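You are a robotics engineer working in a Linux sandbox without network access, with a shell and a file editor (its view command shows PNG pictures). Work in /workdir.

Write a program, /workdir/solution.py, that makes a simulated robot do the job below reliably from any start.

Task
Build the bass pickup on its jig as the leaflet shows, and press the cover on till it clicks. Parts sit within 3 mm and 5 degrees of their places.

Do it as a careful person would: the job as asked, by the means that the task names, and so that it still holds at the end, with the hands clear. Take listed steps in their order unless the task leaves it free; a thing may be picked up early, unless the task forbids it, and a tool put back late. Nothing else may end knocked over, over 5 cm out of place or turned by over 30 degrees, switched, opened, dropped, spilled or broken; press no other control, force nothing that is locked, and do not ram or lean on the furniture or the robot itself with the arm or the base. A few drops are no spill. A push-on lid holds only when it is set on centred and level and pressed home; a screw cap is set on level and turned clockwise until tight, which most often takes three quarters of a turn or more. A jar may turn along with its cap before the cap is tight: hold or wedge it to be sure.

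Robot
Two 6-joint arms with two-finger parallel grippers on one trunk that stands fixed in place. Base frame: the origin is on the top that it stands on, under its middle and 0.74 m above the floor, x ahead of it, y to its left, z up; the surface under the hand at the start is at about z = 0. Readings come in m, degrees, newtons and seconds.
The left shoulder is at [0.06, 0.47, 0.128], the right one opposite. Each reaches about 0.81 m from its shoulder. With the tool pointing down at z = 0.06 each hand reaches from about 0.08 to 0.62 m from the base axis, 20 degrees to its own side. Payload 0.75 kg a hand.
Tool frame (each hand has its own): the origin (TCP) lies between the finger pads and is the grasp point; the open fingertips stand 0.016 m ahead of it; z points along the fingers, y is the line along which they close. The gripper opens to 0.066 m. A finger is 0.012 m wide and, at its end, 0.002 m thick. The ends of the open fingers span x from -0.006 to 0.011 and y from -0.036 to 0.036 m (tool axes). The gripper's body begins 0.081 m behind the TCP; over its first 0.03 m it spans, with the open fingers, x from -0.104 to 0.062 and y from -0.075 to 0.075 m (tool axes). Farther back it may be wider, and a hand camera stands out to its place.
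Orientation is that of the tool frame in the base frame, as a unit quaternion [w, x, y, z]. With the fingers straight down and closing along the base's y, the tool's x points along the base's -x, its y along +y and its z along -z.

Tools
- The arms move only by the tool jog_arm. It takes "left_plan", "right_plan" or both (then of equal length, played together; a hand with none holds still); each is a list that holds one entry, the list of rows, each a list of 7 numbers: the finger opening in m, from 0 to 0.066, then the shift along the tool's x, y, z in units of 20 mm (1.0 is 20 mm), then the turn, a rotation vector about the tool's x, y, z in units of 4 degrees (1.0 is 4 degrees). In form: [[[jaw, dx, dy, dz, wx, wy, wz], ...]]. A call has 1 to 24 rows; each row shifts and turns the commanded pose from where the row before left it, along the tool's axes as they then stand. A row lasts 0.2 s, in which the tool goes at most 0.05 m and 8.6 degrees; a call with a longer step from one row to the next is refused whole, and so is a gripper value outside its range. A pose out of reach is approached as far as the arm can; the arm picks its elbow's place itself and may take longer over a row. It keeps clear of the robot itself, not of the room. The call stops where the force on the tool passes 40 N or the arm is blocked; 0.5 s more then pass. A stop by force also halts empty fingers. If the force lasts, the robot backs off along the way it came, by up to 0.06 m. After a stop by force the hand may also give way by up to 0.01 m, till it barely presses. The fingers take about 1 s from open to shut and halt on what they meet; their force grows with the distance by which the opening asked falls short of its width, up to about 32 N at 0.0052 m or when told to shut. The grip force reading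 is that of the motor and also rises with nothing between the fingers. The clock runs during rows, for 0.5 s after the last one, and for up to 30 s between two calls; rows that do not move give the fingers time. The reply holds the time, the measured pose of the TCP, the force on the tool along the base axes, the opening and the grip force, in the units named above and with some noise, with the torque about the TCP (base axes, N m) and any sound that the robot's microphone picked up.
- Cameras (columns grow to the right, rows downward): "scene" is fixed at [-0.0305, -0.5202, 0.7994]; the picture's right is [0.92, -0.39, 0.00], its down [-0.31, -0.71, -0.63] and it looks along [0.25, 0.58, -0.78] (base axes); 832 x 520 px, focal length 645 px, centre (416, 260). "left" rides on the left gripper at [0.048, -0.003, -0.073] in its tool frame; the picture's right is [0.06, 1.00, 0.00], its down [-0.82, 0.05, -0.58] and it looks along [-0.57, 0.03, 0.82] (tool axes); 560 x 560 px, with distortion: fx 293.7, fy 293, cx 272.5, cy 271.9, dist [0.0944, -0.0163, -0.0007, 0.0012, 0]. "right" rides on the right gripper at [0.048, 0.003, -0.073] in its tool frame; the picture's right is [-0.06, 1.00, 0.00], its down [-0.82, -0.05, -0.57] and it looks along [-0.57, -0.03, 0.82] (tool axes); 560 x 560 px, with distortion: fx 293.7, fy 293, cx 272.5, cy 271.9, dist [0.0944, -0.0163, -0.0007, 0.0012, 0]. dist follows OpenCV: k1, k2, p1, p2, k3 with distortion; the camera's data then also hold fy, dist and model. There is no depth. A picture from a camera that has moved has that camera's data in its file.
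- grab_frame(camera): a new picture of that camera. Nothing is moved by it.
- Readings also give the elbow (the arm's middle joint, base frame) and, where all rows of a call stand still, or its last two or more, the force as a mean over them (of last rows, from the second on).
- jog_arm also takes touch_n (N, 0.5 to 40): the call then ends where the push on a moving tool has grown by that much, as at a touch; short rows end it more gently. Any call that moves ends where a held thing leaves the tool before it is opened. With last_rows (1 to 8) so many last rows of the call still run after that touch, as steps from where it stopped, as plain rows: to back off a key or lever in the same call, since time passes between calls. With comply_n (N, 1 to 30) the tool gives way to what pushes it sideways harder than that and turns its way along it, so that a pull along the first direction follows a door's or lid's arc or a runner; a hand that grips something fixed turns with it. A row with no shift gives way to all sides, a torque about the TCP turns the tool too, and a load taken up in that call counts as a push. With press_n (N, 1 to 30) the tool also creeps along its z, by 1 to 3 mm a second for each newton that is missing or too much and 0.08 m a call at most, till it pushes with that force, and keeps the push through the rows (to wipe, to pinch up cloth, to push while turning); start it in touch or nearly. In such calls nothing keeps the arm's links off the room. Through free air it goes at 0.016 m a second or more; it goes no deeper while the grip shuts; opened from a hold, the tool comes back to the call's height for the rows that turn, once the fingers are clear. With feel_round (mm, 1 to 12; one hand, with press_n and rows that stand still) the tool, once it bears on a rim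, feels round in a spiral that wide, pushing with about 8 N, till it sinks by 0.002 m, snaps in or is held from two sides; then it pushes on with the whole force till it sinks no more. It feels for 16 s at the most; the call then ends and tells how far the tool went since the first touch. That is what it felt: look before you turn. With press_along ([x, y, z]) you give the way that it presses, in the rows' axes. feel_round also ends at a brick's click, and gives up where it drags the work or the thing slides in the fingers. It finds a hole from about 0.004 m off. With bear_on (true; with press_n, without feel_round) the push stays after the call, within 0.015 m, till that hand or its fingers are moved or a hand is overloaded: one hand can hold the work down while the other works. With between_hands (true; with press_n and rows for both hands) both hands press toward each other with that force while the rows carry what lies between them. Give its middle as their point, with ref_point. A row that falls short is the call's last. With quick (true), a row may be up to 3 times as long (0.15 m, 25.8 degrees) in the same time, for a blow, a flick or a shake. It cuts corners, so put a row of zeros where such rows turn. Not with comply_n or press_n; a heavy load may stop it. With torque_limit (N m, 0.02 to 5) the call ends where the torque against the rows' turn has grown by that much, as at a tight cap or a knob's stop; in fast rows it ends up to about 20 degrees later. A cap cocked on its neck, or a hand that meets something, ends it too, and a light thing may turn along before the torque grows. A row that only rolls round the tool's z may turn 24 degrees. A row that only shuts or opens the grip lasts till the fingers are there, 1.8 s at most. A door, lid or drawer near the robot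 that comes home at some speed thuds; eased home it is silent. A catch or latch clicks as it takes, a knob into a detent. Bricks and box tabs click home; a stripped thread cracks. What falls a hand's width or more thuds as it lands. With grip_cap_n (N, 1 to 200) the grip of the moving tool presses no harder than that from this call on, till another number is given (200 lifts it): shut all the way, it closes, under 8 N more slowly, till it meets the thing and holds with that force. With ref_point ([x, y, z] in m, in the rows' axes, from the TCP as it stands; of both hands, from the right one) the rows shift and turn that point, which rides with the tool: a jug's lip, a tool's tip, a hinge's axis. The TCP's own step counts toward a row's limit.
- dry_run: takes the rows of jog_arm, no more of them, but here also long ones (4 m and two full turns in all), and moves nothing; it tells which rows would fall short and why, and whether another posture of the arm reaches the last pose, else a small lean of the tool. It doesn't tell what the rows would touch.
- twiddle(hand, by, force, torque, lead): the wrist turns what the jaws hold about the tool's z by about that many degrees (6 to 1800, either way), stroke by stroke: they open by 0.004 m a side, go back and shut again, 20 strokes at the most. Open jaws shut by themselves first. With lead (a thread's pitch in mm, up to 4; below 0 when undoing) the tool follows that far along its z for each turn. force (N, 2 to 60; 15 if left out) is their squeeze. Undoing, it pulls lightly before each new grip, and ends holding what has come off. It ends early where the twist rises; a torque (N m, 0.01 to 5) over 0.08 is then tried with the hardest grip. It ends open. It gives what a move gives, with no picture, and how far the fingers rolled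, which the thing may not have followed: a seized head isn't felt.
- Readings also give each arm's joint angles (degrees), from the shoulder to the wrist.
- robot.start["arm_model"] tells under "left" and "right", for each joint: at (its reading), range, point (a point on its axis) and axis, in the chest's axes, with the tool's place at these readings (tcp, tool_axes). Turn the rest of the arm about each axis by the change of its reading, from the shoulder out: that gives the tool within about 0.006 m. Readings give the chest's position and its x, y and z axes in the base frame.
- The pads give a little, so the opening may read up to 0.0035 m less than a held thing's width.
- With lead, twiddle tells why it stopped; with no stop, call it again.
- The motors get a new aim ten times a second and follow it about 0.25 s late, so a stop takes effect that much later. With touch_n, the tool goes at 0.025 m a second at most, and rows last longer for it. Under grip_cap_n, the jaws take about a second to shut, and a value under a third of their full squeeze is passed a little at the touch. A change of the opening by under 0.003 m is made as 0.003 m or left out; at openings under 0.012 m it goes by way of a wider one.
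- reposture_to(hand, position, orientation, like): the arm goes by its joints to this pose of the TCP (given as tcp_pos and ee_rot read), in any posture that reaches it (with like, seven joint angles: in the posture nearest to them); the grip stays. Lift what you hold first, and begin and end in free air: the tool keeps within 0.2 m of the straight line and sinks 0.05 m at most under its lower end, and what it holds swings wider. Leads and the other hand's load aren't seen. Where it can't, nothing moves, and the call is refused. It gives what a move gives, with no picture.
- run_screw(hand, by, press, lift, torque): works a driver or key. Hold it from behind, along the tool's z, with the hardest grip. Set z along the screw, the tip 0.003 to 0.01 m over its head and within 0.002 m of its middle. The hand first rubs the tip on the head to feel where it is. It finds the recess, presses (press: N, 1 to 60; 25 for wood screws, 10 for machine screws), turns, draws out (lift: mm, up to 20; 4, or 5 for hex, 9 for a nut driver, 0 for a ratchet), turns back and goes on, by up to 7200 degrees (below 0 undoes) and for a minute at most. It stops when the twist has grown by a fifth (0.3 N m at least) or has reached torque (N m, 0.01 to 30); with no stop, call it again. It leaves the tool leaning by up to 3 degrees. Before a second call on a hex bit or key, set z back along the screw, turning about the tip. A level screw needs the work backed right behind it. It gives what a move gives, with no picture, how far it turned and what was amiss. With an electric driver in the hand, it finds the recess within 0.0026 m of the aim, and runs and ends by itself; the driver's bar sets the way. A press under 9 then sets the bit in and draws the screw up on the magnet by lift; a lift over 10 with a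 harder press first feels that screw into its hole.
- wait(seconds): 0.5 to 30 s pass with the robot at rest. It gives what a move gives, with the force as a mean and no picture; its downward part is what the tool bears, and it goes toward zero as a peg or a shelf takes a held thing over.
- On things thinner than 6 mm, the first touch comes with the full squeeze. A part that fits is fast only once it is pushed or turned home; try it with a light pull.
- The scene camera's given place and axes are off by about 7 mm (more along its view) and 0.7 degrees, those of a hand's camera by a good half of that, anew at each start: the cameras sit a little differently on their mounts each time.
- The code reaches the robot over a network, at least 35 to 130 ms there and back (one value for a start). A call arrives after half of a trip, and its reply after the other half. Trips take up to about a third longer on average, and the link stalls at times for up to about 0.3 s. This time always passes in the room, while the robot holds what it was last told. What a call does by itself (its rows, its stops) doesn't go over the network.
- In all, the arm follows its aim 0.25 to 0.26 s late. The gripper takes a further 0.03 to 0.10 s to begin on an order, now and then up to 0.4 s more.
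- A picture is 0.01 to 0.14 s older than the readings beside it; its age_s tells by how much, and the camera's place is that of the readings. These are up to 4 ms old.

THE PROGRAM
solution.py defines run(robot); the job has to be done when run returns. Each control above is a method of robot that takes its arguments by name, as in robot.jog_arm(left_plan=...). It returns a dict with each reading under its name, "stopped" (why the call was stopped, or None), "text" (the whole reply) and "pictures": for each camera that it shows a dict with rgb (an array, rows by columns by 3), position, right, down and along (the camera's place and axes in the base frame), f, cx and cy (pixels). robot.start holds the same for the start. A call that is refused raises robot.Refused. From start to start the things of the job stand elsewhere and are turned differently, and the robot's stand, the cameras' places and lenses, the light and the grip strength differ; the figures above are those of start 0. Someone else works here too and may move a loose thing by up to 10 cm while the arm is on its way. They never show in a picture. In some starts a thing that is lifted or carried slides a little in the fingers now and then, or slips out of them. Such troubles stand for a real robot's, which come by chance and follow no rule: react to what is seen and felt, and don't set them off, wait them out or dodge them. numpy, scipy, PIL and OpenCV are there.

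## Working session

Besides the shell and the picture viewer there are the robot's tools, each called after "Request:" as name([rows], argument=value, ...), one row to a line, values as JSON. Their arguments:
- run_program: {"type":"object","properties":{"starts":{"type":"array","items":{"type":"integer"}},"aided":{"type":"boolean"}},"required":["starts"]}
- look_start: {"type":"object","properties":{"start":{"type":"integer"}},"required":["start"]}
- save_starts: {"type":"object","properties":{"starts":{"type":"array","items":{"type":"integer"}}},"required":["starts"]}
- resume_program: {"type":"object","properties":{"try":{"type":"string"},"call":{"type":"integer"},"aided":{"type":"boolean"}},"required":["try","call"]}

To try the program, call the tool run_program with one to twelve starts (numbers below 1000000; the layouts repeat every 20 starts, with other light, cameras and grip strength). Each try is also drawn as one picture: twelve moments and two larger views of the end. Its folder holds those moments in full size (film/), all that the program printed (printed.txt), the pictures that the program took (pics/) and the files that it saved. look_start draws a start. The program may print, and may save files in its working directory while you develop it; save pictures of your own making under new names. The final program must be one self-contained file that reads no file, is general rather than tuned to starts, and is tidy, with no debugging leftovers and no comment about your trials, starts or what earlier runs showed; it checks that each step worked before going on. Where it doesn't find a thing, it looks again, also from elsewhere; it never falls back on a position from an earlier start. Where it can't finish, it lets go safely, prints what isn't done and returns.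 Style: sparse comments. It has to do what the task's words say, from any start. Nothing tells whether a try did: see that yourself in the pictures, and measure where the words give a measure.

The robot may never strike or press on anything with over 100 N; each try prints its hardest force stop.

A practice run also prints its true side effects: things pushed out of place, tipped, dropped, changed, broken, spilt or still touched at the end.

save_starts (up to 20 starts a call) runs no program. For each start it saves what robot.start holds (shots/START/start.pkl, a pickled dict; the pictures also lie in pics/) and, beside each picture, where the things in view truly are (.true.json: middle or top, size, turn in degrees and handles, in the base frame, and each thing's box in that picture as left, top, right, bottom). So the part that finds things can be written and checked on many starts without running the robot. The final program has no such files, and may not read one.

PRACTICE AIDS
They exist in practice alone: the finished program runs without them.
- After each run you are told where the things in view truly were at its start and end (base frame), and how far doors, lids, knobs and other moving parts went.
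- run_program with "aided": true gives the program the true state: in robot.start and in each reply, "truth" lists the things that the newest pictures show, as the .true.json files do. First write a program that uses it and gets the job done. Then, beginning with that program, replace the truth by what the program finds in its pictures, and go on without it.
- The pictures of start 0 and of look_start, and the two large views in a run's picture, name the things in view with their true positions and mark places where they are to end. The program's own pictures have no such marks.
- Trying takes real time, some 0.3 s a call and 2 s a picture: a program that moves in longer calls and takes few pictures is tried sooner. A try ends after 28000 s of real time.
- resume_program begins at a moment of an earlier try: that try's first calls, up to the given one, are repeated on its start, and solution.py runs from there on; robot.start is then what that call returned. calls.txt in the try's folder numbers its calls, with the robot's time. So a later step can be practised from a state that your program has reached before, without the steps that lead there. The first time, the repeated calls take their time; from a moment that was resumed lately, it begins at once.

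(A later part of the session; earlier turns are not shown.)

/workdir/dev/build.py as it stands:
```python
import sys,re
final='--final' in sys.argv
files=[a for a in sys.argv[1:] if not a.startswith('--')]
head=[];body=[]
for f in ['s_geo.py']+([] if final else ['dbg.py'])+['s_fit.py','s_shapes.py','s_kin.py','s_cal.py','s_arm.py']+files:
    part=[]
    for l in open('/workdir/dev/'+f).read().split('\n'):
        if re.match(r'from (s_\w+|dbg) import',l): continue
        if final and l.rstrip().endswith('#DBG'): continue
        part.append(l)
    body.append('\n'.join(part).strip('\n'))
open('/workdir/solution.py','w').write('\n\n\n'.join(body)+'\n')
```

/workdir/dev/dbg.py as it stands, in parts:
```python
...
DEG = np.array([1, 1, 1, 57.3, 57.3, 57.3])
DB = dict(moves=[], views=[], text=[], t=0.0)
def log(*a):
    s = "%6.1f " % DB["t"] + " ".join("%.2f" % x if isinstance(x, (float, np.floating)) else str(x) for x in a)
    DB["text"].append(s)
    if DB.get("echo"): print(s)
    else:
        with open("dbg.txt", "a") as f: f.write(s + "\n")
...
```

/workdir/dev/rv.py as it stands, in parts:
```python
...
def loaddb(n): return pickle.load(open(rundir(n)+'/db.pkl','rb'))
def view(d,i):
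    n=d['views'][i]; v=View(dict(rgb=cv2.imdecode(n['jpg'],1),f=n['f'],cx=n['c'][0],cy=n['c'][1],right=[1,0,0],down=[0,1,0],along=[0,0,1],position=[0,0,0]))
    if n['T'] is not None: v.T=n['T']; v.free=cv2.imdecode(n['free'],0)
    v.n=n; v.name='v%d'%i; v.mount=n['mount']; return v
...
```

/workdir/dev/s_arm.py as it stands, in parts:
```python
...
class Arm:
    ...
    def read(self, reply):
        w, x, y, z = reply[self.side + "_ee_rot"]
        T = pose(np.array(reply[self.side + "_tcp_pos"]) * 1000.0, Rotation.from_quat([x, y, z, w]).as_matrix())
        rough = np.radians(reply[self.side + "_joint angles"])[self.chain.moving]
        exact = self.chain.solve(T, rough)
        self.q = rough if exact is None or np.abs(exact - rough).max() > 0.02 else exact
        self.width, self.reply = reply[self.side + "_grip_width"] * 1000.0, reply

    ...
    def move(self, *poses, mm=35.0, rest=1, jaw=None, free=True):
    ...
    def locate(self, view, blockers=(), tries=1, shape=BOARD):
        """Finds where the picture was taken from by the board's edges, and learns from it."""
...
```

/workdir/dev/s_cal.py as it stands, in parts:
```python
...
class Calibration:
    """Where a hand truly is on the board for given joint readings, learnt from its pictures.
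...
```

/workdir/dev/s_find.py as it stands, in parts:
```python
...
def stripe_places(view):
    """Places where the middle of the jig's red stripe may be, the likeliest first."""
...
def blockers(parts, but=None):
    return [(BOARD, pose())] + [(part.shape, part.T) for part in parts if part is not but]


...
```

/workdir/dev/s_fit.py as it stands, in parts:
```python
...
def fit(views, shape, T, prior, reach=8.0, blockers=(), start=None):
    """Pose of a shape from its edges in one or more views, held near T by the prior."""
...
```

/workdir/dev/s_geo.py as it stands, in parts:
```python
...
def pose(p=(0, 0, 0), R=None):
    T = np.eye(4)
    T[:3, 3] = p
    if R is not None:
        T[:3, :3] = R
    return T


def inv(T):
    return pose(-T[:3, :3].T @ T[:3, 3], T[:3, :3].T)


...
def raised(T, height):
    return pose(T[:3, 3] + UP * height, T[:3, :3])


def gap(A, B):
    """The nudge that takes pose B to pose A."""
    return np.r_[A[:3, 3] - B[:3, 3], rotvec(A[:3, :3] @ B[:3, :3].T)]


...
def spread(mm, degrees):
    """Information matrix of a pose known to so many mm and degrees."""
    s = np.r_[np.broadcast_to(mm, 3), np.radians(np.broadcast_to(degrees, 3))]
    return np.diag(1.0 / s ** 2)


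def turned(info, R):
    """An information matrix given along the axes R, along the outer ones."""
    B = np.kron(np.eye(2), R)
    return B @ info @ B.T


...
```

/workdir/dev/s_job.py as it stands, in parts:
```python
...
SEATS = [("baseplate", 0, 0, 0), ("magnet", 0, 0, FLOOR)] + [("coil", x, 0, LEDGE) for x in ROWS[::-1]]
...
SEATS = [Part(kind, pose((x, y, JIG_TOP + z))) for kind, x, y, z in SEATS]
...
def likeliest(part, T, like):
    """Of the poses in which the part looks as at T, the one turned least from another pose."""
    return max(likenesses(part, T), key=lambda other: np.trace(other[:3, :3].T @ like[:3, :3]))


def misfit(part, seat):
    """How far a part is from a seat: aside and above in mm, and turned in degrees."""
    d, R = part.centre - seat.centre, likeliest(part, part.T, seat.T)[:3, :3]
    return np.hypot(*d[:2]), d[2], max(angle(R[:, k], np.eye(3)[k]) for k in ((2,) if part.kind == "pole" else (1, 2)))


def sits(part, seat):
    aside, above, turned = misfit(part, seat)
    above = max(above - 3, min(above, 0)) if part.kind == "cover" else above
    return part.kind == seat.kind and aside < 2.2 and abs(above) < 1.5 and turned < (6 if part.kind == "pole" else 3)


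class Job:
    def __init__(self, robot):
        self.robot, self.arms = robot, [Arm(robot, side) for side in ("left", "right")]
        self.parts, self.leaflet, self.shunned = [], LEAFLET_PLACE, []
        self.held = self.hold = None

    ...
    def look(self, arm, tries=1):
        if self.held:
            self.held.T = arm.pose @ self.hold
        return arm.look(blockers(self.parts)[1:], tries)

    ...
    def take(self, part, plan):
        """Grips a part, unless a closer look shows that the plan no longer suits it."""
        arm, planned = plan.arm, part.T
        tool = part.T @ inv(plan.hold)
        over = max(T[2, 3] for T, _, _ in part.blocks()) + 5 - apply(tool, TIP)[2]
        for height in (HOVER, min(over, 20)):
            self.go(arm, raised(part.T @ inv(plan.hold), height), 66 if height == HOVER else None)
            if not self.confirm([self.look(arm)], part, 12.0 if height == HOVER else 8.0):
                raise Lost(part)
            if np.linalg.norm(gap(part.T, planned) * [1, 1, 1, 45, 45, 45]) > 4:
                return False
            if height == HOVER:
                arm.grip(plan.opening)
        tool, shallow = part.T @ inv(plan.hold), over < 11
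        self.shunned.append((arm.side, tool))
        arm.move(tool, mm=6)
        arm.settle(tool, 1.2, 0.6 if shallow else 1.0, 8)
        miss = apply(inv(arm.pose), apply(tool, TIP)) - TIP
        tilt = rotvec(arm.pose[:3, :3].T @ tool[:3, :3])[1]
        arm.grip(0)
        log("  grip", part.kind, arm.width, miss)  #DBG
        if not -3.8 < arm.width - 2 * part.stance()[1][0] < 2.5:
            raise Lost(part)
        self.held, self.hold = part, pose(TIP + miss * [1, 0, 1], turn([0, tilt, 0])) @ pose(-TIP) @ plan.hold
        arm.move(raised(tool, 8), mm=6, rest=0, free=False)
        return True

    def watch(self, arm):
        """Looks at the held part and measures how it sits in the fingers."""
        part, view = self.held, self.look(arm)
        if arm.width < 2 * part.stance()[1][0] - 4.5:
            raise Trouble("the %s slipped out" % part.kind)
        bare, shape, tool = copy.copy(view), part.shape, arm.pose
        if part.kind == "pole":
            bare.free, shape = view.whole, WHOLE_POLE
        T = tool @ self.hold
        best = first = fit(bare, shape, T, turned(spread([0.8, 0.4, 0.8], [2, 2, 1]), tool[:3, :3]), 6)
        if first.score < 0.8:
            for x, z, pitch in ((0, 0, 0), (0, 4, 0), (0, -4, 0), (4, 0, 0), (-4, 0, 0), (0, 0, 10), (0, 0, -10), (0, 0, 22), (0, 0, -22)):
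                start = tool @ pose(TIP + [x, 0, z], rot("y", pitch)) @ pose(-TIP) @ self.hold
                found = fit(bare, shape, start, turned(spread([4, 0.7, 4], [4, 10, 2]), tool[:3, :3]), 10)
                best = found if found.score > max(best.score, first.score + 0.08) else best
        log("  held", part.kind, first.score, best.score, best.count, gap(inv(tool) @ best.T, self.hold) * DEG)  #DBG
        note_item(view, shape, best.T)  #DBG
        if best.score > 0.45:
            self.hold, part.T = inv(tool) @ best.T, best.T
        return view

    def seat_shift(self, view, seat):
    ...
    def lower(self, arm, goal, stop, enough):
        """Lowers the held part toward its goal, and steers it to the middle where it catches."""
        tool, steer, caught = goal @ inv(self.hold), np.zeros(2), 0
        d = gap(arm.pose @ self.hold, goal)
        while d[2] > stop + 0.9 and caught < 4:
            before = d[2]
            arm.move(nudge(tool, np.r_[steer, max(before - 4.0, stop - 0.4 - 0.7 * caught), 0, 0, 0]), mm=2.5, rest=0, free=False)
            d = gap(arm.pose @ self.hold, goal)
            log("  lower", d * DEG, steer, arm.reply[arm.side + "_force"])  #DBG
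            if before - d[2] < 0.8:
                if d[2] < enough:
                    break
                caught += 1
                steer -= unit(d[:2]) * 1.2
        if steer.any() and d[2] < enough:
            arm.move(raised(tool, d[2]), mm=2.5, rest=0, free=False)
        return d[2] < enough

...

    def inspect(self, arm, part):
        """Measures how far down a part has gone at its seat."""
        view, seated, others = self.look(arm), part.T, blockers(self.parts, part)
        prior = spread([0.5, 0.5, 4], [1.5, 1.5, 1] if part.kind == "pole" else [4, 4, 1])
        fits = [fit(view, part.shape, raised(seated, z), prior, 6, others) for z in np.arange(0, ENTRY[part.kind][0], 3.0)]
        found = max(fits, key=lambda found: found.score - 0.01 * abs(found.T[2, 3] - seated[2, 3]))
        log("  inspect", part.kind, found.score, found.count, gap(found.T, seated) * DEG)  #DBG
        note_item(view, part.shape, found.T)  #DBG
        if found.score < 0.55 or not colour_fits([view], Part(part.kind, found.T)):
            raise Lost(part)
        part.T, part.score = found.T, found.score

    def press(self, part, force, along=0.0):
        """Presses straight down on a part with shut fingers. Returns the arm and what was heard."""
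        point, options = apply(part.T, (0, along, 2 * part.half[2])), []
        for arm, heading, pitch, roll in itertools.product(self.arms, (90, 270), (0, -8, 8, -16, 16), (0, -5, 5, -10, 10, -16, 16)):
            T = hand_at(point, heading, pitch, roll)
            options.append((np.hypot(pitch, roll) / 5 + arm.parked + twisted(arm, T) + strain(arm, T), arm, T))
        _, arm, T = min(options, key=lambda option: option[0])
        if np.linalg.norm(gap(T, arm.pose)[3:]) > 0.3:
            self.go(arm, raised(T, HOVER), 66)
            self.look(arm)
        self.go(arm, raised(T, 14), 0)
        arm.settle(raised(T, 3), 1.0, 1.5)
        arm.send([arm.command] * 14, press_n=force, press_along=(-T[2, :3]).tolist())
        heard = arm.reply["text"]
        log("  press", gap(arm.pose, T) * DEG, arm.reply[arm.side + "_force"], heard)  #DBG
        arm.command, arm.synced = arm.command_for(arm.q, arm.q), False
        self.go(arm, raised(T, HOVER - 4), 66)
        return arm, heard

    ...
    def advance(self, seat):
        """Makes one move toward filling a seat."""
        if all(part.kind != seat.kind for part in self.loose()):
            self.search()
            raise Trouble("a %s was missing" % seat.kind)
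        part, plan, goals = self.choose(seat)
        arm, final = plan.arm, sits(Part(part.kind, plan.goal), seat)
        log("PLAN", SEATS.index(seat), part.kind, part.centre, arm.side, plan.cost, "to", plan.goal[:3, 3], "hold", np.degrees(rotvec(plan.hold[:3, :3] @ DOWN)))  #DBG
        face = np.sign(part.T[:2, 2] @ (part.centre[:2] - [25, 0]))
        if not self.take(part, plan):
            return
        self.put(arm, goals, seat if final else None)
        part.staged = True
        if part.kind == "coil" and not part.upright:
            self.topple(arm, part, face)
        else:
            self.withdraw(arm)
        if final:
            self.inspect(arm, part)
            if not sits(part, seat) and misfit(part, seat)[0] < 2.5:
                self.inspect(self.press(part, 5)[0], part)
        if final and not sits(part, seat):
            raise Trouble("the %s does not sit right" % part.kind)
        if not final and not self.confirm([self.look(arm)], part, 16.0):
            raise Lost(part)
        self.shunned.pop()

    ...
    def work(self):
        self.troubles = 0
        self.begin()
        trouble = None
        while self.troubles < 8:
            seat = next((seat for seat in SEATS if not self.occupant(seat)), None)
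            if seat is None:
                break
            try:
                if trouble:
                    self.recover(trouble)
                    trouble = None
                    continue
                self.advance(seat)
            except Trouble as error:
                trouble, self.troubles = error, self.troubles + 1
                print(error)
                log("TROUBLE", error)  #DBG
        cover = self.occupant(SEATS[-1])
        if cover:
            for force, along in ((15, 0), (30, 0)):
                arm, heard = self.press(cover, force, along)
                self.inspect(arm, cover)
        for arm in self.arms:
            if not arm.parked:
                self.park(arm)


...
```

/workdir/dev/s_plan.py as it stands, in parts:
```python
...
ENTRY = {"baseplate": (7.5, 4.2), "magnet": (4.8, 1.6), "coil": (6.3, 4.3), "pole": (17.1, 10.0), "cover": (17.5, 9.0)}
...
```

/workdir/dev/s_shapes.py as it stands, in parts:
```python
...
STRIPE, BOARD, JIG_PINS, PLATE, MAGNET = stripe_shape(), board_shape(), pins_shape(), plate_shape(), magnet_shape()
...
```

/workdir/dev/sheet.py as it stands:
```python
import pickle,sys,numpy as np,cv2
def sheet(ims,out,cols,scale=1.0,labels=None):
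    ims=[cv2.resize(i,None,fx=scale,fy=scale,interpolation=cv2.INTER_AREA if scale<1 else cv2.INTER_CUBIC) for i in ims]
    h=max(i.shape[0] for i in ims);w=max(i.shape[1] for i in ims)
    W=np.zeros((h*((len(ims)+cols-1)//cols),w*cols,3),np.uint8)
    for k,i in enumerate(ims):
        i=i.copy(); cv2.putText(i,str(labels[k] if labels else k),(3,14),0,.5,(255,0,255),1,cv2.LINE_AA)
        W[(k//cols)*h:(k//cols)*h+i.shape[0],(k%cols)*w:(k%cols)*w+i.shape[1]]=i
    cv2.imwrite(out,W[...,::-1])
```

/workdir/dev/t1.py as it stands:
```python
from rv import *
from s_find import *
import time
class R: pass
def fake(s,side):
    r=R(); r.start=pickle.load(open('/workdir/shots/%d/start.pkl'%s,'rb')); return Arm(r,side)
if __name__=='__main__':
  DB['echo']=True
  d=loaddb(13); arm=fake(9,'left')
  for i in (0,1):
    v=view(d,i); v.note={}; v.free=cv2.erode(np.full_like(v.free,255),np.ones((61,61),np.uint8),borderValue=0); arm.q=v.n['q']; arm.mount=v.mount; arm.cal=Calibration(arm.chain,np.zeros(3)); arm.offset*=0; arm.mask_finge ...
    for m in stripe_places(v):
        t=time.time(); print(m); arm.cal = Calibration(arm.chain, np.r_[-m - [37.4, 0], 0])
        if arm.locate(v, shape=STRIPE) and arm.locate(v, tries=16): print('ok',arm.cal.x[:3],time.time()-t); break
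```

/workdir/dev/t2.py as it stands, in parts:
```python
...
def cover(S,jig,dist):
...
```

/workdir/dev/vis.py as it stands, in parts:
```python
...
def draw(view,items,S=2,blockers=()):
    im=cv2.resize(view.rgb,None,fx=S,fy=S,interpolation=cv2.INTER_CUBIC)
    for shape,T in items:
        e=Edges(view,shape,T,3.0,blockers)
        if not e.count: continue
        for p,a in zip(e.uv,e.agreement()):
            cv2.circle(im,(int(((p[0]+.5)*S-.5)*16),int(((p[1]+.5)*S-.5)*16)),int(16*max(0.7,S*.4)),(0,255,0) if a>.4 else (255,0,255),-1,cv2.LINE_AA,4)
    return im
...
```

View /workdir/dev/a.png

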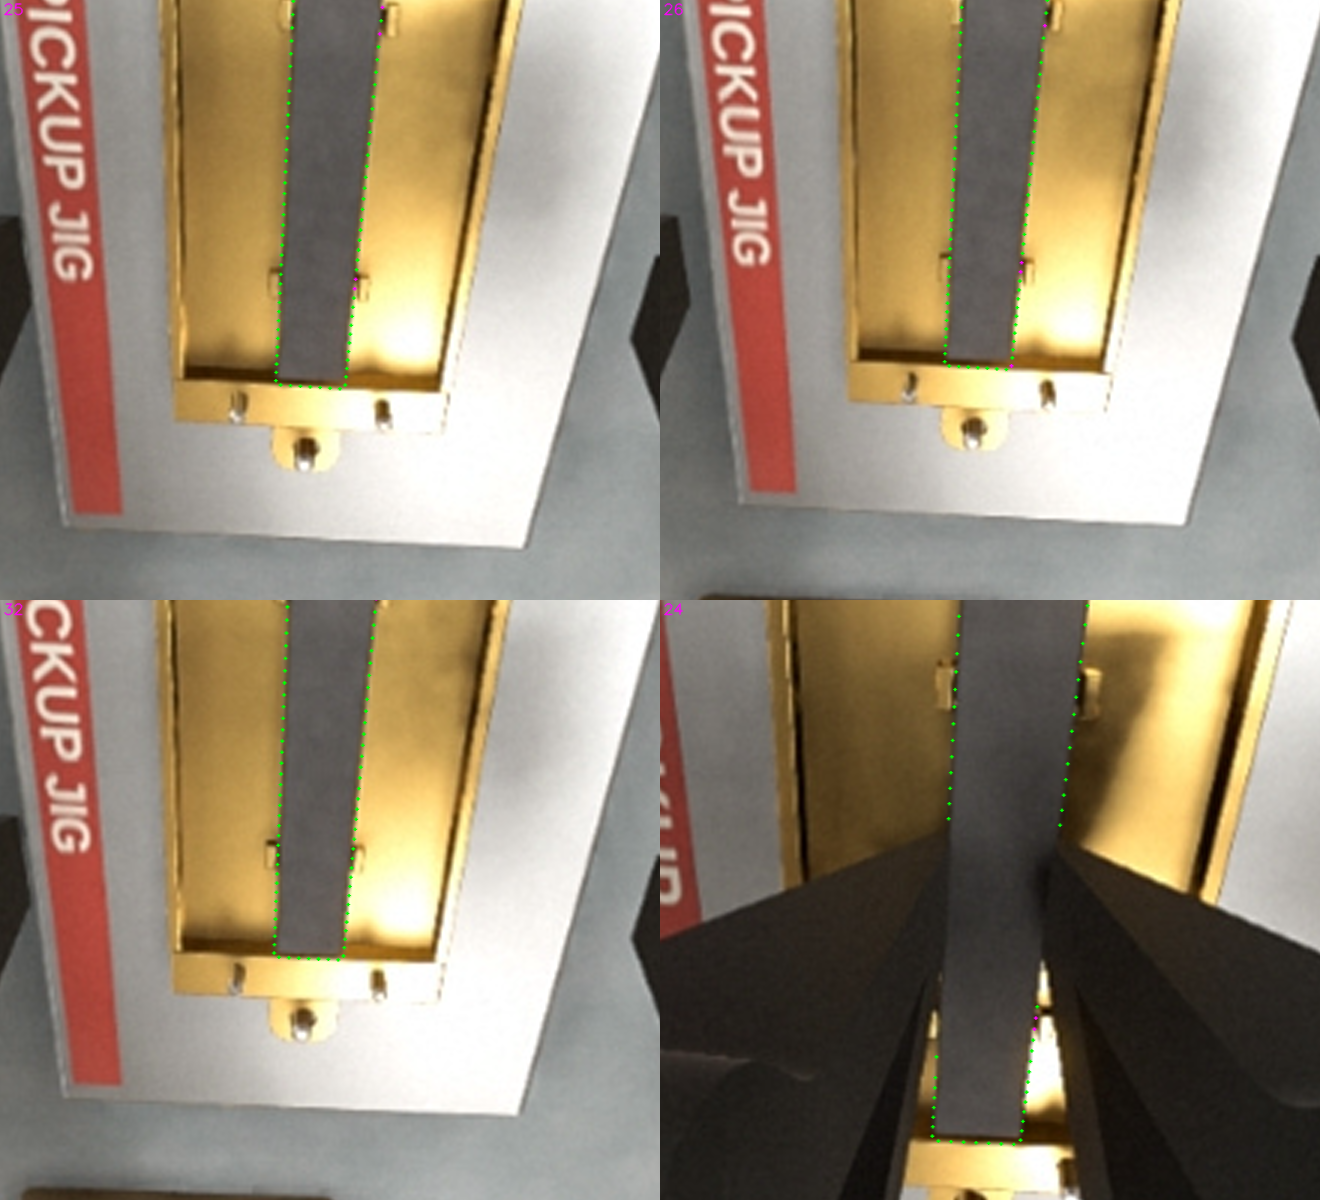

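```bash
cd /workdir/dev; python - <<'E'
s=open('s_job.py').read()
s=s.replace("""        prior = spread([0.5, 0.5, 4], [1.5, 1.5, 1] if part.kind == "pole" else [4, 4, 1])
        fits = [fit(view, part.shape, raised(seated, z), prior, 6, others) for z in np.arange(0, ENTRY[part.kind][0], 3.0)]
        found = max(fits, key=lambda found: found.score - 0.01 * abs(found.T[2, 3] - seated[2, 3]))
""","""        prior = spread(*{"pole": ([0.3, 0.3, 1], 1), "magnet": ([0.6, 1.2, 0.15], [2, 1, 1])}.get(part.kind, ([0.5, 0.5, 1], [3, 3, 1])))
        fits = [fit(view, part.shape, raised(seated, z), prior, 6, others) for z in np.arange(0, ENTRY[part.kind][0], 2.5)]
        found = max(fits, key=lambda found: found.score + 0.08 * (found is fits[0]))
        log("  inspect", np.array([f.score for f in fits]), np.array([f.T[2, 3] - seated[2, 3] for f in fits]))  #DBG
""")
s=s.replace("""        T = tool @ self.hold
        best = first = fit(bare, shape, T, turned(spread([0.8, 0.4, 0.8], [2, 2, 1]), tool[:3, :3]), 6)
        if first.score < 0.8:""","""        best = first = fit(bare, shape, tool @ self.grasped, turned(spread([0.8, 0.4, 0.25], [2, 2, 1]), tool[:3, :3]), 6)
        if first.score < 0.75:""")
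s=s.replace("""            self.hold, part.T = inv(tool) @ best.T, best.T
""","""            self.hold, part.T = inv(tool) @ best.T, best.T
            self.grasped = self.grasped if best is first else self.hold
""")
s=s.replace("""        arm.move(raised(tool, 8), mm=6, rest=0, free=False)
""","""        self.grasped = self.hold
        arm.move(raised(tool, 8), mm=6, rest=0, free=False)
""")
s=s.replace("gap(inv(tool) @ best.T, self.hold) * DEG","gap(inv(tool) @ best.T, self.grasped) * DEG")
s=s.replace("self.held = self.hold = None","self.held = self.hold = self.grasped = None")
s=s.replace("""arm.reply[arm.side + "_force"], heard)  #DBG""","""arm.reply[arm.side + "_force"])  #DBG""")
s=s.replace("""            self.inspect(arm, part)
            if not sits(part, seat) and misfit(part, seat)[0] < 2.5:
                self.inspect(self.press(part, 5)[0], part)""","""            self.inspect(arm, part, goal)
            if not sits(part, seat) and misfit(part, seat)[0] < 2.5:
                self.inspect(self.press(part, 5)[0], part, goal)""")
s=s.replace("""        part.staged = True
""","""        part.staged, goal = True, part.T
""")
s=s.replace("def inspect(self, arm, part):","def inspect(self, arm, part, seated):").replace("view, seated, others = self.look(arm), part.T, blockers(self.parts, part)","view, others = self.look(arm), blockers(self.parts, part)")
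s=s.replace("self.inspect(arm, cover)","self.inspect(arm, cover, likeliest(cover, SEATS[-1].T, cover.T))")
s=s.replace("self.troubles < 8","self.troubles < 4")
open('s_job.py','w').write(s)
E
python build.py s_plan.py s_find.py s_job.py
```

```text
(no output)
```

Request:
run_program(starts=[0])

```text
start 0: the program ran to its end; ended at 415 s after 215 calls; force stops 0; side effects: none; picture: runs/017_start0/film.png
truly, at the start (base frame, m): pickup baseplate middle [0.206, 0.21, 0.027], turned -90.0 degrees; bar magnet middle [0.281, 0.21, 0.023], turned -90.0 degrees; pickup coil middle [0.376, -0.058, 0.019], turned 179.0 degrees; pickup coil middle [0.378, 0.072, 0.019], turned 77.0 degrees; pole piece middle [0.122, -0.152, 0.01], turned -111.0 degrees; pole piece middle [0.163, -0.157, 0.023], turned 128.0 degrees; pole piece middle [0.268, 0.121, 0.023], turned -24.0 degrees; pole piece middle [0.151, -0.263, 0.01], turned 145.0 degrees; pole piece middle [0.141, 0.128, 0.01], turned -85.0 degrees; pole piece middle [0.137, -0.205, 0.01], turned -171.0 degrees; pole piece middle [0.277, -0.137, 0.023], turned 17.0 degrees; pole piece middle [0.144, -0.237, 0.01], turned 33.0 degrees; pickup cover middle [0.345, -0.233, 0.023], turned -2.0 degrees; pickup jig middle [0.251, 0.005, 0.026], turned -90.0 degrees; pickup work board middle [0.276, 0.005, 0.011], turned -90.0 degrees; bass pickup leaflet middle [0.537, 0.02, 0.133], turned -89.0 degrees
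truly, at the end (base frame, m): pickup baseplate middle [0.251, 0.006, 0.037], turned -90.0 degrees; bar magnet middle [0.251, 0.006, 0.035], turned -90.0 degrees; pickup coil middle [0.376, -0.058, 0.019], turned 179.0 degrees; pickup coil middle [0.239, 0.005, 0.044], turned 90.0 degrees; pole piece middle [0.122, -0.152, 0.01], turned -111.0 degrees; pole piece middle [0.163, -0.157, 0.023], turned 128.0 degrees; pole piece middle [0.268, 0.121, 0.023], turned -24.0 degrees; pole piece middle [0.151, -0.263, 0.01], turned 145.0 degrees; pole piece middle [0.141, 0.128, 0.01], turned -85.0 degrees; pole piece middle [0.137, -0.205, 0.01], turned -171.0 degrees; pole piece middle [0.277, -0.137, 0.023], turned 17.0 degrees; pole piece middle [0.144, -0.237, 0.01], turned 33.0 degrees; pickup cover middle [0.345, -0.233, 0.023], turned -2.0 degrees; flannel middle [0.365, 0.433, 0.02], its own corners [[0.36, 0.536, 0.001], [0.299, 0.426, 0.002], [0.37, 0.309, 0.014], [0.435, 0.53, 0.001]], 30% lying open; sanding block middle [0.626, -0.445, 0.015], turned -15.0 degrees
a coil was missing
a coil was missing
a coil was missing
a coil was missing
```

```bash
cd /workdir; cut -c1-200 runs/017_start0/dbg.txt | sed -n 22,110p
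```

```text
  45.2   see magnet 0.88 278 [-0.37  0.48  0.51 -0.04  0.01  0.24]
  45.2 STOCK [('baseplate', [-45, 205, 24], '', 0.78), ('magnet', [30, 206, 24], '', 0.88), ('coil', [127, 68, 20], '', 0.67), ('cover', [104, -148, 23], '', 0.52)]
  45.2 PLAN 0 baseplate [-44.74 205.09  24.26] left 0.12 to [ 0.  0. 31.] hold [ -0.   0. -90.]
  73.0   look left v14 0.81 764 [ 0.6   0.63 -0.11  0.11  0.05  0.07]
  73.0   see baseplate 0.86 348 [-0.07  0.56  0.27 -0.05  0.01  0.03]
  75.3   look left v15 0.84 593 [0.57 0.46 0.05 0.07 0.14 0.07]
  75.3   see baseplate 0.84 341 [-0.04 -0.17  0.13 -0.04  0.    0.  ]
  76.8    settle [ 1.36 -1.21  0.53]
  77.8    settle [ 0.05 -0.85  0.34]
  79.5   grip baseplate 44.20 [-0.84  0.05 -0.35]
  84.1   look left v16 0.84 431 [ 0.78  0.09 -0.44  0.13  0.1   0.05]
  84.1   held baseplate 0.78 0.78 323 [ 0.23  0.09 -0.   -0.21 -0.17 -0.01]
  85.2   look left v17 0.82 441 [ 0.41  0.13 -0.43  0.08 -0.01  0.02]
  85.2   held baseplate 0.75 0.75 323 [ 0.2   0.08  0.05 -0.22 -0.21 -0.07]
  85.2    settle [ 0.7   0.46 -4.05  0.64  0.46 -3.69]
  86.1    settle [ 0.93 -0.12 -1.67  0.86 -0.12 -1.64]
  86.9    settle [ 0.93 -0.39  0.17  0.75 -0.39 -0.04]
  87.7    settle [ 0.26 -0.3   0.39  0.52 -0.29  0.09]
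  89.2   lower [ 0.24 -0.81  6.87 -0.1  -0.21  0.09] [0. 0.] [0.2, -0.4, 0.0]
  90.0   lower [ 0.19 -0.54  3.35  0.06 -0.05  0.09] [0. 0.] [-0.1, 1.0, 0.5]
  90.9   lower [ 0.19 -0.54  2.45  0.06 -0.05  0.09] [0. 0.] [0.3, -0.1, 1.6]
  91.6   lower [ 0.31 -0.41  0.86 -0.18 -0.13 -0.09] [0. 0.] [0.6, -1.6, 0.3]
  91.6   look left v18 0.81 402 [ 0.4   0.28 -0.53  0.1   0.04 -0.04]
  91.6   held baseplate 0.75 0.75 319 [ 0.19  0.07  0.07 -0.02 -0.43  0.02]
  91.6   before release [ 0.36 -0.27  0.63 -0.37  0.12 -0.23]
  96.4   look left v19 0.82 602 [ 0.26  0.24 -0.17  0.11  0.03  0.02]
  96.4   inspect [0.76 0.8  0.8 ] [0.21 0.89 1.01]
  96.4   inspect baseplate 0.76 354 [ 0.37 -0.49  0.21 -0.11  0.15 -0.1 ]
  96.4 PLAN 1 magnet [ 30.23 205.88  23.91] left 0.18 to [ 0.   0.  32.9] hold [ -0.   0. -90.]
  99.5   look left v20 0.75 715 [0.73 0.53 0.28 0.08 0.06 0.07]
  99.5   see magnet 0.82 104 [ 0.26  0.12  0.11 -0.07 -0.   -0.42]
 102.4   look left v21 0.85 152 [ 0.62 -0.02  0.22 -0.06 -0.02  0.04]
 102.4   see magnet 0.78 104 [-0.1  -0.36  0.06 -0.01 -0.01 -0.02]
 103.8    settle [-0.38 -0.3   0.36]
 105.0   grip magnet 9.80 [-0.3  -0.38 -0.36]
 110.9   look left v22 0.90 262 [ 0.14  0.04 -0.08  0.02  0.01 -0.03]
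 110.9   held magnet 0.97 0.97 71 [-0.01  0.08 -0.07 -0.21 -0.69 -0.04]
 112.1   look left v23 0.88 246 [ 0.07 -0.02 -0.22  0.05  0.   -0.  ]
 112.1   held magnet 0.96 0.96 71 [-0.    0.07 -0.12 -0.29 -0.7   0.  ]
 112.1   bearer 0.75 203 [ 0.33 -0.48  0.15 -0.14  0.11 -0.22]
 112.1    settle [ 0.25 -0.2  -3.85  0.35 -0.2  -3.86]
 113.0    settle [ 0.19  0.36 -1.29  0.28  0.36 -1.38]
 113.8   lower [-0.04 -0.46  6.63  0.09  0.    0.09] [0. 0.] [-0.2, 0.5, 1.4]
 114.8   lower [ 0.24 -1.59  4.85 -0.31 -0.24 -0.41] [0. 0.] [0.1, -1.3, 2.8]
 115.8   lower [ 0.48 -1.61  3.74 -0.4  -0.16  0.15] [0. 0.] [1.1, -0.7, 5.4]
 116.5   lower [ 0.43 -1.76  1.76 -0.55 -0.32 -0.27] [0. 0.] [0.0, -2.1, 6.9]
 117.5   lower [ 0.32 -1.76  1.76 -0.56 -0.32 -0.1 ] [0. 0.] [-0.7, 1.3, 3.3]
 118.7   lower [-0.84  1.25  1.73  0.09  0.01 -0.1 ] [-0.22  1.18] [-0.1, -0.9, 5.9]
 119.8   lower [-0.03 -0.38  1.33  0.01 -0.07 -0.1 ] [0.45 0.19] [-3.5, 6.5, 0.4]
 121.2   look left v24 0.88 222 [ 0.12  0.13 -0.23 -0.06 -0.    0.02]
 121.2   held magnet 0.84 0.84 73 [-0.72  0.08 -0.08  0.33 -4.16 -0.08]
 121.2   before release [-0.3   0.02  1.52 -3.22  0.72  0.03]
 126.1   look left v25 0.82 598 [-0.23 -0.09  0.08  0.11 -0.04 -0.04]
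 126.1   inspect [0.88 0.92] [0.07 2.51]
 126.1   inspect magnet 0.88 104 [-0.27  0.55  0.07  0.28 -0.24  0.16]
 126.1 PLAN 2 coil [127.45  67.59  19.72] left 0.27 to [-11.53   0.    37.65] hold [ 0.  0. 90.]
 128.1   look left v26 0.75 437 [ 0.56  0.76  0.54 -0.09 -0.01 -0.01]
 128.1   see coil 0.99 232 [ 0.03 -0.02  0.01 -0.07  0.02  0.02]
 130.8   look left v27 0.63 246 [ 0.45  0.37  0.37 -0.05 -0.02  0.02]
 130.8   see coil 0.98 232 [ 0.05 -0.13 -0.26 -0.05  0.05 -0.02]
 132.4    settle [ 0.14 -0.49 -0.55]
 133.5   grip coil 20.50 [-0.44  0.25  0.56]
 138.7   look left v28 0.86 331 [-0.11  0.12 -0.37  0.08 -0.    0.04]
 138.7   held coil 0.84 0.84 203 [-0.15 -0.02 -0.87  0.43 -0.42  0.21]
 139.9   look left v29 0.90 306 [-0.2  -0.04 -0.39 -0.03  0.02  0.03]
 139.9   held coil 0.91 0.91 203 [-0.13  0.01 -0.92  0.32 -0.41  0.2 ]
 139.9   bearer 0.77 134 [ 0.57 -0.75  0.06 -0.09  0.17 -0.05]
 139.9    settle [ 0.86 -0.93 -3.19  0.85 -0.93 -3.45]
 140.8    settle [-0.46  0.01 -0.45 -0.47  0.01 -0.17]
 142.0   lower [ 0.45 -1.19  6.11 -0.27 -0.09 -0.01] [0. 0.] [2.2, -2.8, 4.9]
 143.1   lower [ 0.47 -1.23  6.02 -0.35 -0.17 -0.01] [0. 0.] [0.9, -3.5, 9.9]
 144.1   lower [ 0.47 -1.29  6.02 -0.52 -0.17 -0.01] [-0.43  1.12] [1.8, -6.2, 7.9]
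 145.1   lower [ 0.15 -0.64  5.95 -0.6  -0.41 -0.02] [-0.84  2.25] [2.1, -6.7, 4.1]
 145.8   lower [-1.07  1.51  1.61 -0.28 -0.08 -0.03] [-1.12  3.42] [1.9, -5.3, -0.4]
 147.4   lower [-1.02  1.54  0.03 -0.44 -0.24 -0.04] [-1.12  3.42] [0.2, -3.7, 4.9]
 148.8   look left v30 0.86 298 [ 0.22  0.05 -0.39  0.06 -0.02  0.06]
 148.8   held coil 0.90 0.90 203 [-0.11 -0.   -0.95  0.31 -0.34  0.14]
 148.8   before release [-0.75  1.22  0.48  0.29  0.11  0.06]
 153.6   look left v31 0.82 613 [-0.31  0.05  0.05  0.09 -0.03 -0.12]
 153.6   inspect [0.94 0.94 0.94] [0.27 0.4  0.5 ]
 153.6   inspect coil 0.94 232 [-0.43  1.1   0.27 -0.26 -1.15  0.08]
 155.4   look left v32 0.84 686 [-0.16 -0.61  0.27  0.03 -0.01 -0.14]
 157.7   look left v33 0.83 784 [-0.85 -0.3  -0.14 -0.03 -0.07  0.02]
 160.2   look left v34 0.75 588 [ 0.11  0.43  0.79  0.03 -0.03 -0.06]
 163.3   look left v35 0.82 941 [-0.19 -0.56 -0.27 -0.07  0.02 -0.03]
 165.4   look left v36 0.79 539 [ 0.41 -0.36  0.64 -0.01 -0.06 -0.04]
 172.4   look right v37 0.54 392 [-3.59  5.62 -2.48 -2.05  0.2   0.84]
 174.4   look right v38 0.05 139 [-0. -0.  0.  0.  0.  0.]
 176.8   look right v39 0.33 667 [-0. -0.  0. -0.  0. -0.]
```

```bash
cd /workdir; cut -c1-200 runs/017_start0/dbg.txt | sed -n 1,22p; cd dev; python rv.py 17 0 1 2 3 4 5 c=3 s=0.8
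```

```text
   0.0 left fingers 0.98 [-4.64 -2.32  3.52  0.04 -0.08 -0.16]
   1.0 right fingers 0.97 [-0.47 -1.55  1.78 -0.05  0.06  0.5 ]
  10.7 right fingers 0.97 [-0.    0.16 -0.01  0.05  0.    0.08]
  10.7   look right v0 0.81 45 [ 0.51 -0.34 15.77  2.3  -0.25 -4.42]
  10.7   look right v0 0.53 363 [ 6.83 -5.22 -9.44  2.15  1.63 -0.55]
  13.4   look right v1 0.51 499 [ 0.79 10.04 -1.41 -2.69  0.07  0.52]
  15.4   look right v2 0.12 427 [-0. -0.  0. -0. -0.  0.]
  17.8   look right v3 0.36 683 [-0. -0.  0.  0. -0.  0.]
  19.6   look right v4 0.29 893 [-0. -0.  0. -0. -0.  0.]
  21.9   look right v5 0.05 252 [-0. -0.  0.  0.  0.  0.]
  24.1   look right v6 0.22 383 [-0. -0.  0.  0. -0.  0.]
  26.4   look right v7 0.02 106 [-0.  0.  0.  0. -0. -0.]
  32.5 left fingers 0.93 [ 0.04 -0.01  0.01  0.01 -0.04 -0.01]
  32.5   look left v8 0.98 93 [-2.6   1.92  9.16 -0.87 -0.59 -1.98]
  32.5   look left v8 0.84 698 [-3.54 -3.58 -9.53 -0.1  -1.25  0.05]
  35.7   look left v9 0.79 578 [ 0.48  1.65  0.27 -0.12  0.13  0.06]
  37.8   look left v10 0.78 559 [ 0.12  1.84 -1.2  -0.25 -0.11 -0.03]
  40.2   look left v11 0.69 387 [ 1.16  0.39  1.3   0.02 -0.04  0.11]
  43.0   look left v12 0.77 738 [ 0.64 -0.53  0.3   0.03  0.05  0.13]
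  45.2   look left v13 0.79 181 [ 1.18 -0.06  0.95 -0.12 -0.19  0.02]
  45.2   see baseplate 0.78 506 [ 0.15 -0.3  -0.19  0.08  0.11  0.01]
  45.2   see magnet 0.88 278 [-0.37  0.48  0.51 -0.04  0.01  0.24]
```

View /workdir/dev/a.png

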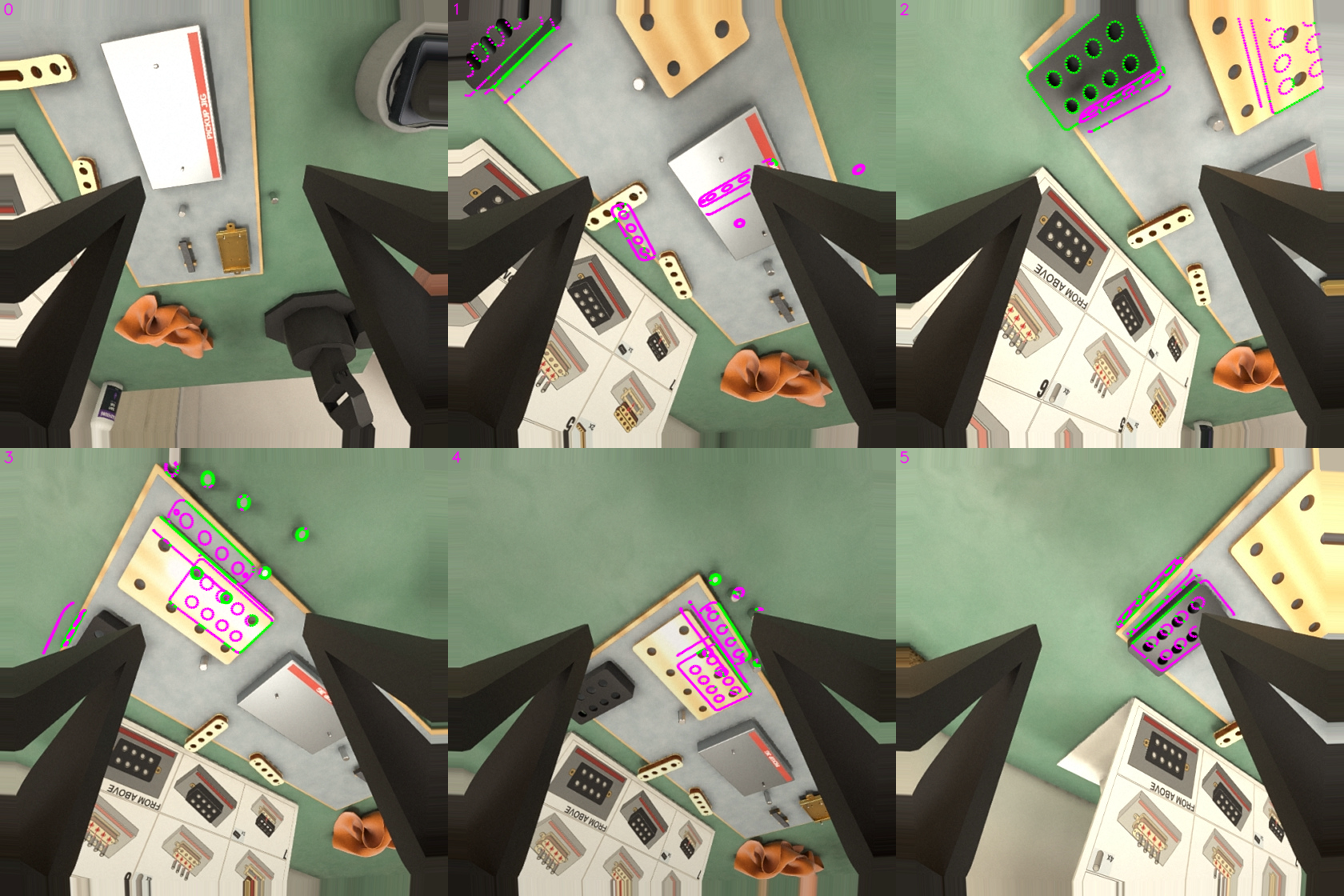

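```bash
cd /workdir/dev; cat > t10.py <<'E'
from t1 import *
DB['echo']=True
for run,i,side in ((17,0,'right'),(16,0,'right')):
    d=loaddb(run); arm=fake(0,side)
    v=view(d,i); v.note={}; arm.q=v.n['q']; arm.mount=v.mount; arm.cal=Calibration(arm.chain,np.zeros(3)); arm.offset*=0; v.T=arm.pose@arm.mount
    for m in stripe_places(v):
        print(m); arm.cal = Calibration(arm.chain, np.r_[-m - [37.4, 0], 0])
        arm.locate(v, shape=STRIPE) and arm.locate(v, tries=16)
E
python t10.py
```

```text
[221.57 -84.29]
   0.0   look right v0 0.81 45 [ 0.5  -0.43 15.95  2.33 -0.26 -4.5 ]
   0.0   look right v0 0.53 364 [ 6.81 -6.4  -9.52  2.51  1.62 -0.6 ]
[221.57   0.24]
   0.0   look right v0 0.97 100 [-1.35  3.49  6.42 -0.45 -1.18 -4.78]
   0.0   look right v0 0.87 572 [ 3.93 -2.85 -1.68  0.83  1.09 -0.01]
[215.82  -2.82]
   0.0   look right v0 0.97 100 [-5.8   0.91  6.65 -0.61 -0.79 -4.79]
   0.0   look right v0 0.87 572 [ 2.47 -2.88 -1.76  0.83  0.65 -0.03]
[215.82  52.15]
   0.0   look right v0 0.43 100 [ 0. -0.  0. -0.  0.  0.]
[218.13  -0.89]
   0.0   look right v0 0.97 100 [-4.06  2.22  6.68 -0.5  -0.93 -4.82]
   0.0   look right v0 0.87 573 [ 2.93 -2.61 -1.66  0.75  0.79 -0.03]
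[300.67 442.75]
   0.0   look right v0 0.33 100 [ 0. -0.  0. -0.  0.  0.]
[300.67 524.75]
   0.0   look right v0 0.25 100 [ 0.  0.  0. -0.  0.  0.]
```

```bash
cd /workdir/dev; cat > t11.py <<'E'
from t1 import *
d=loaddb(17); v=view(d,19)
ims=[draw(v,[(PLATE,T)],4)[40:1300,650:1600] for T in (v.n['items'][0][1],)]
ims+=[cv2.resize(v.rgb,None,fx=4,fy=4,interpolation=cv2.INTER_CUBIC)[40:1300,650:1600]]
sheet(ims,'a.png',2)
E
python t11.py
```

```text
(no output)
```

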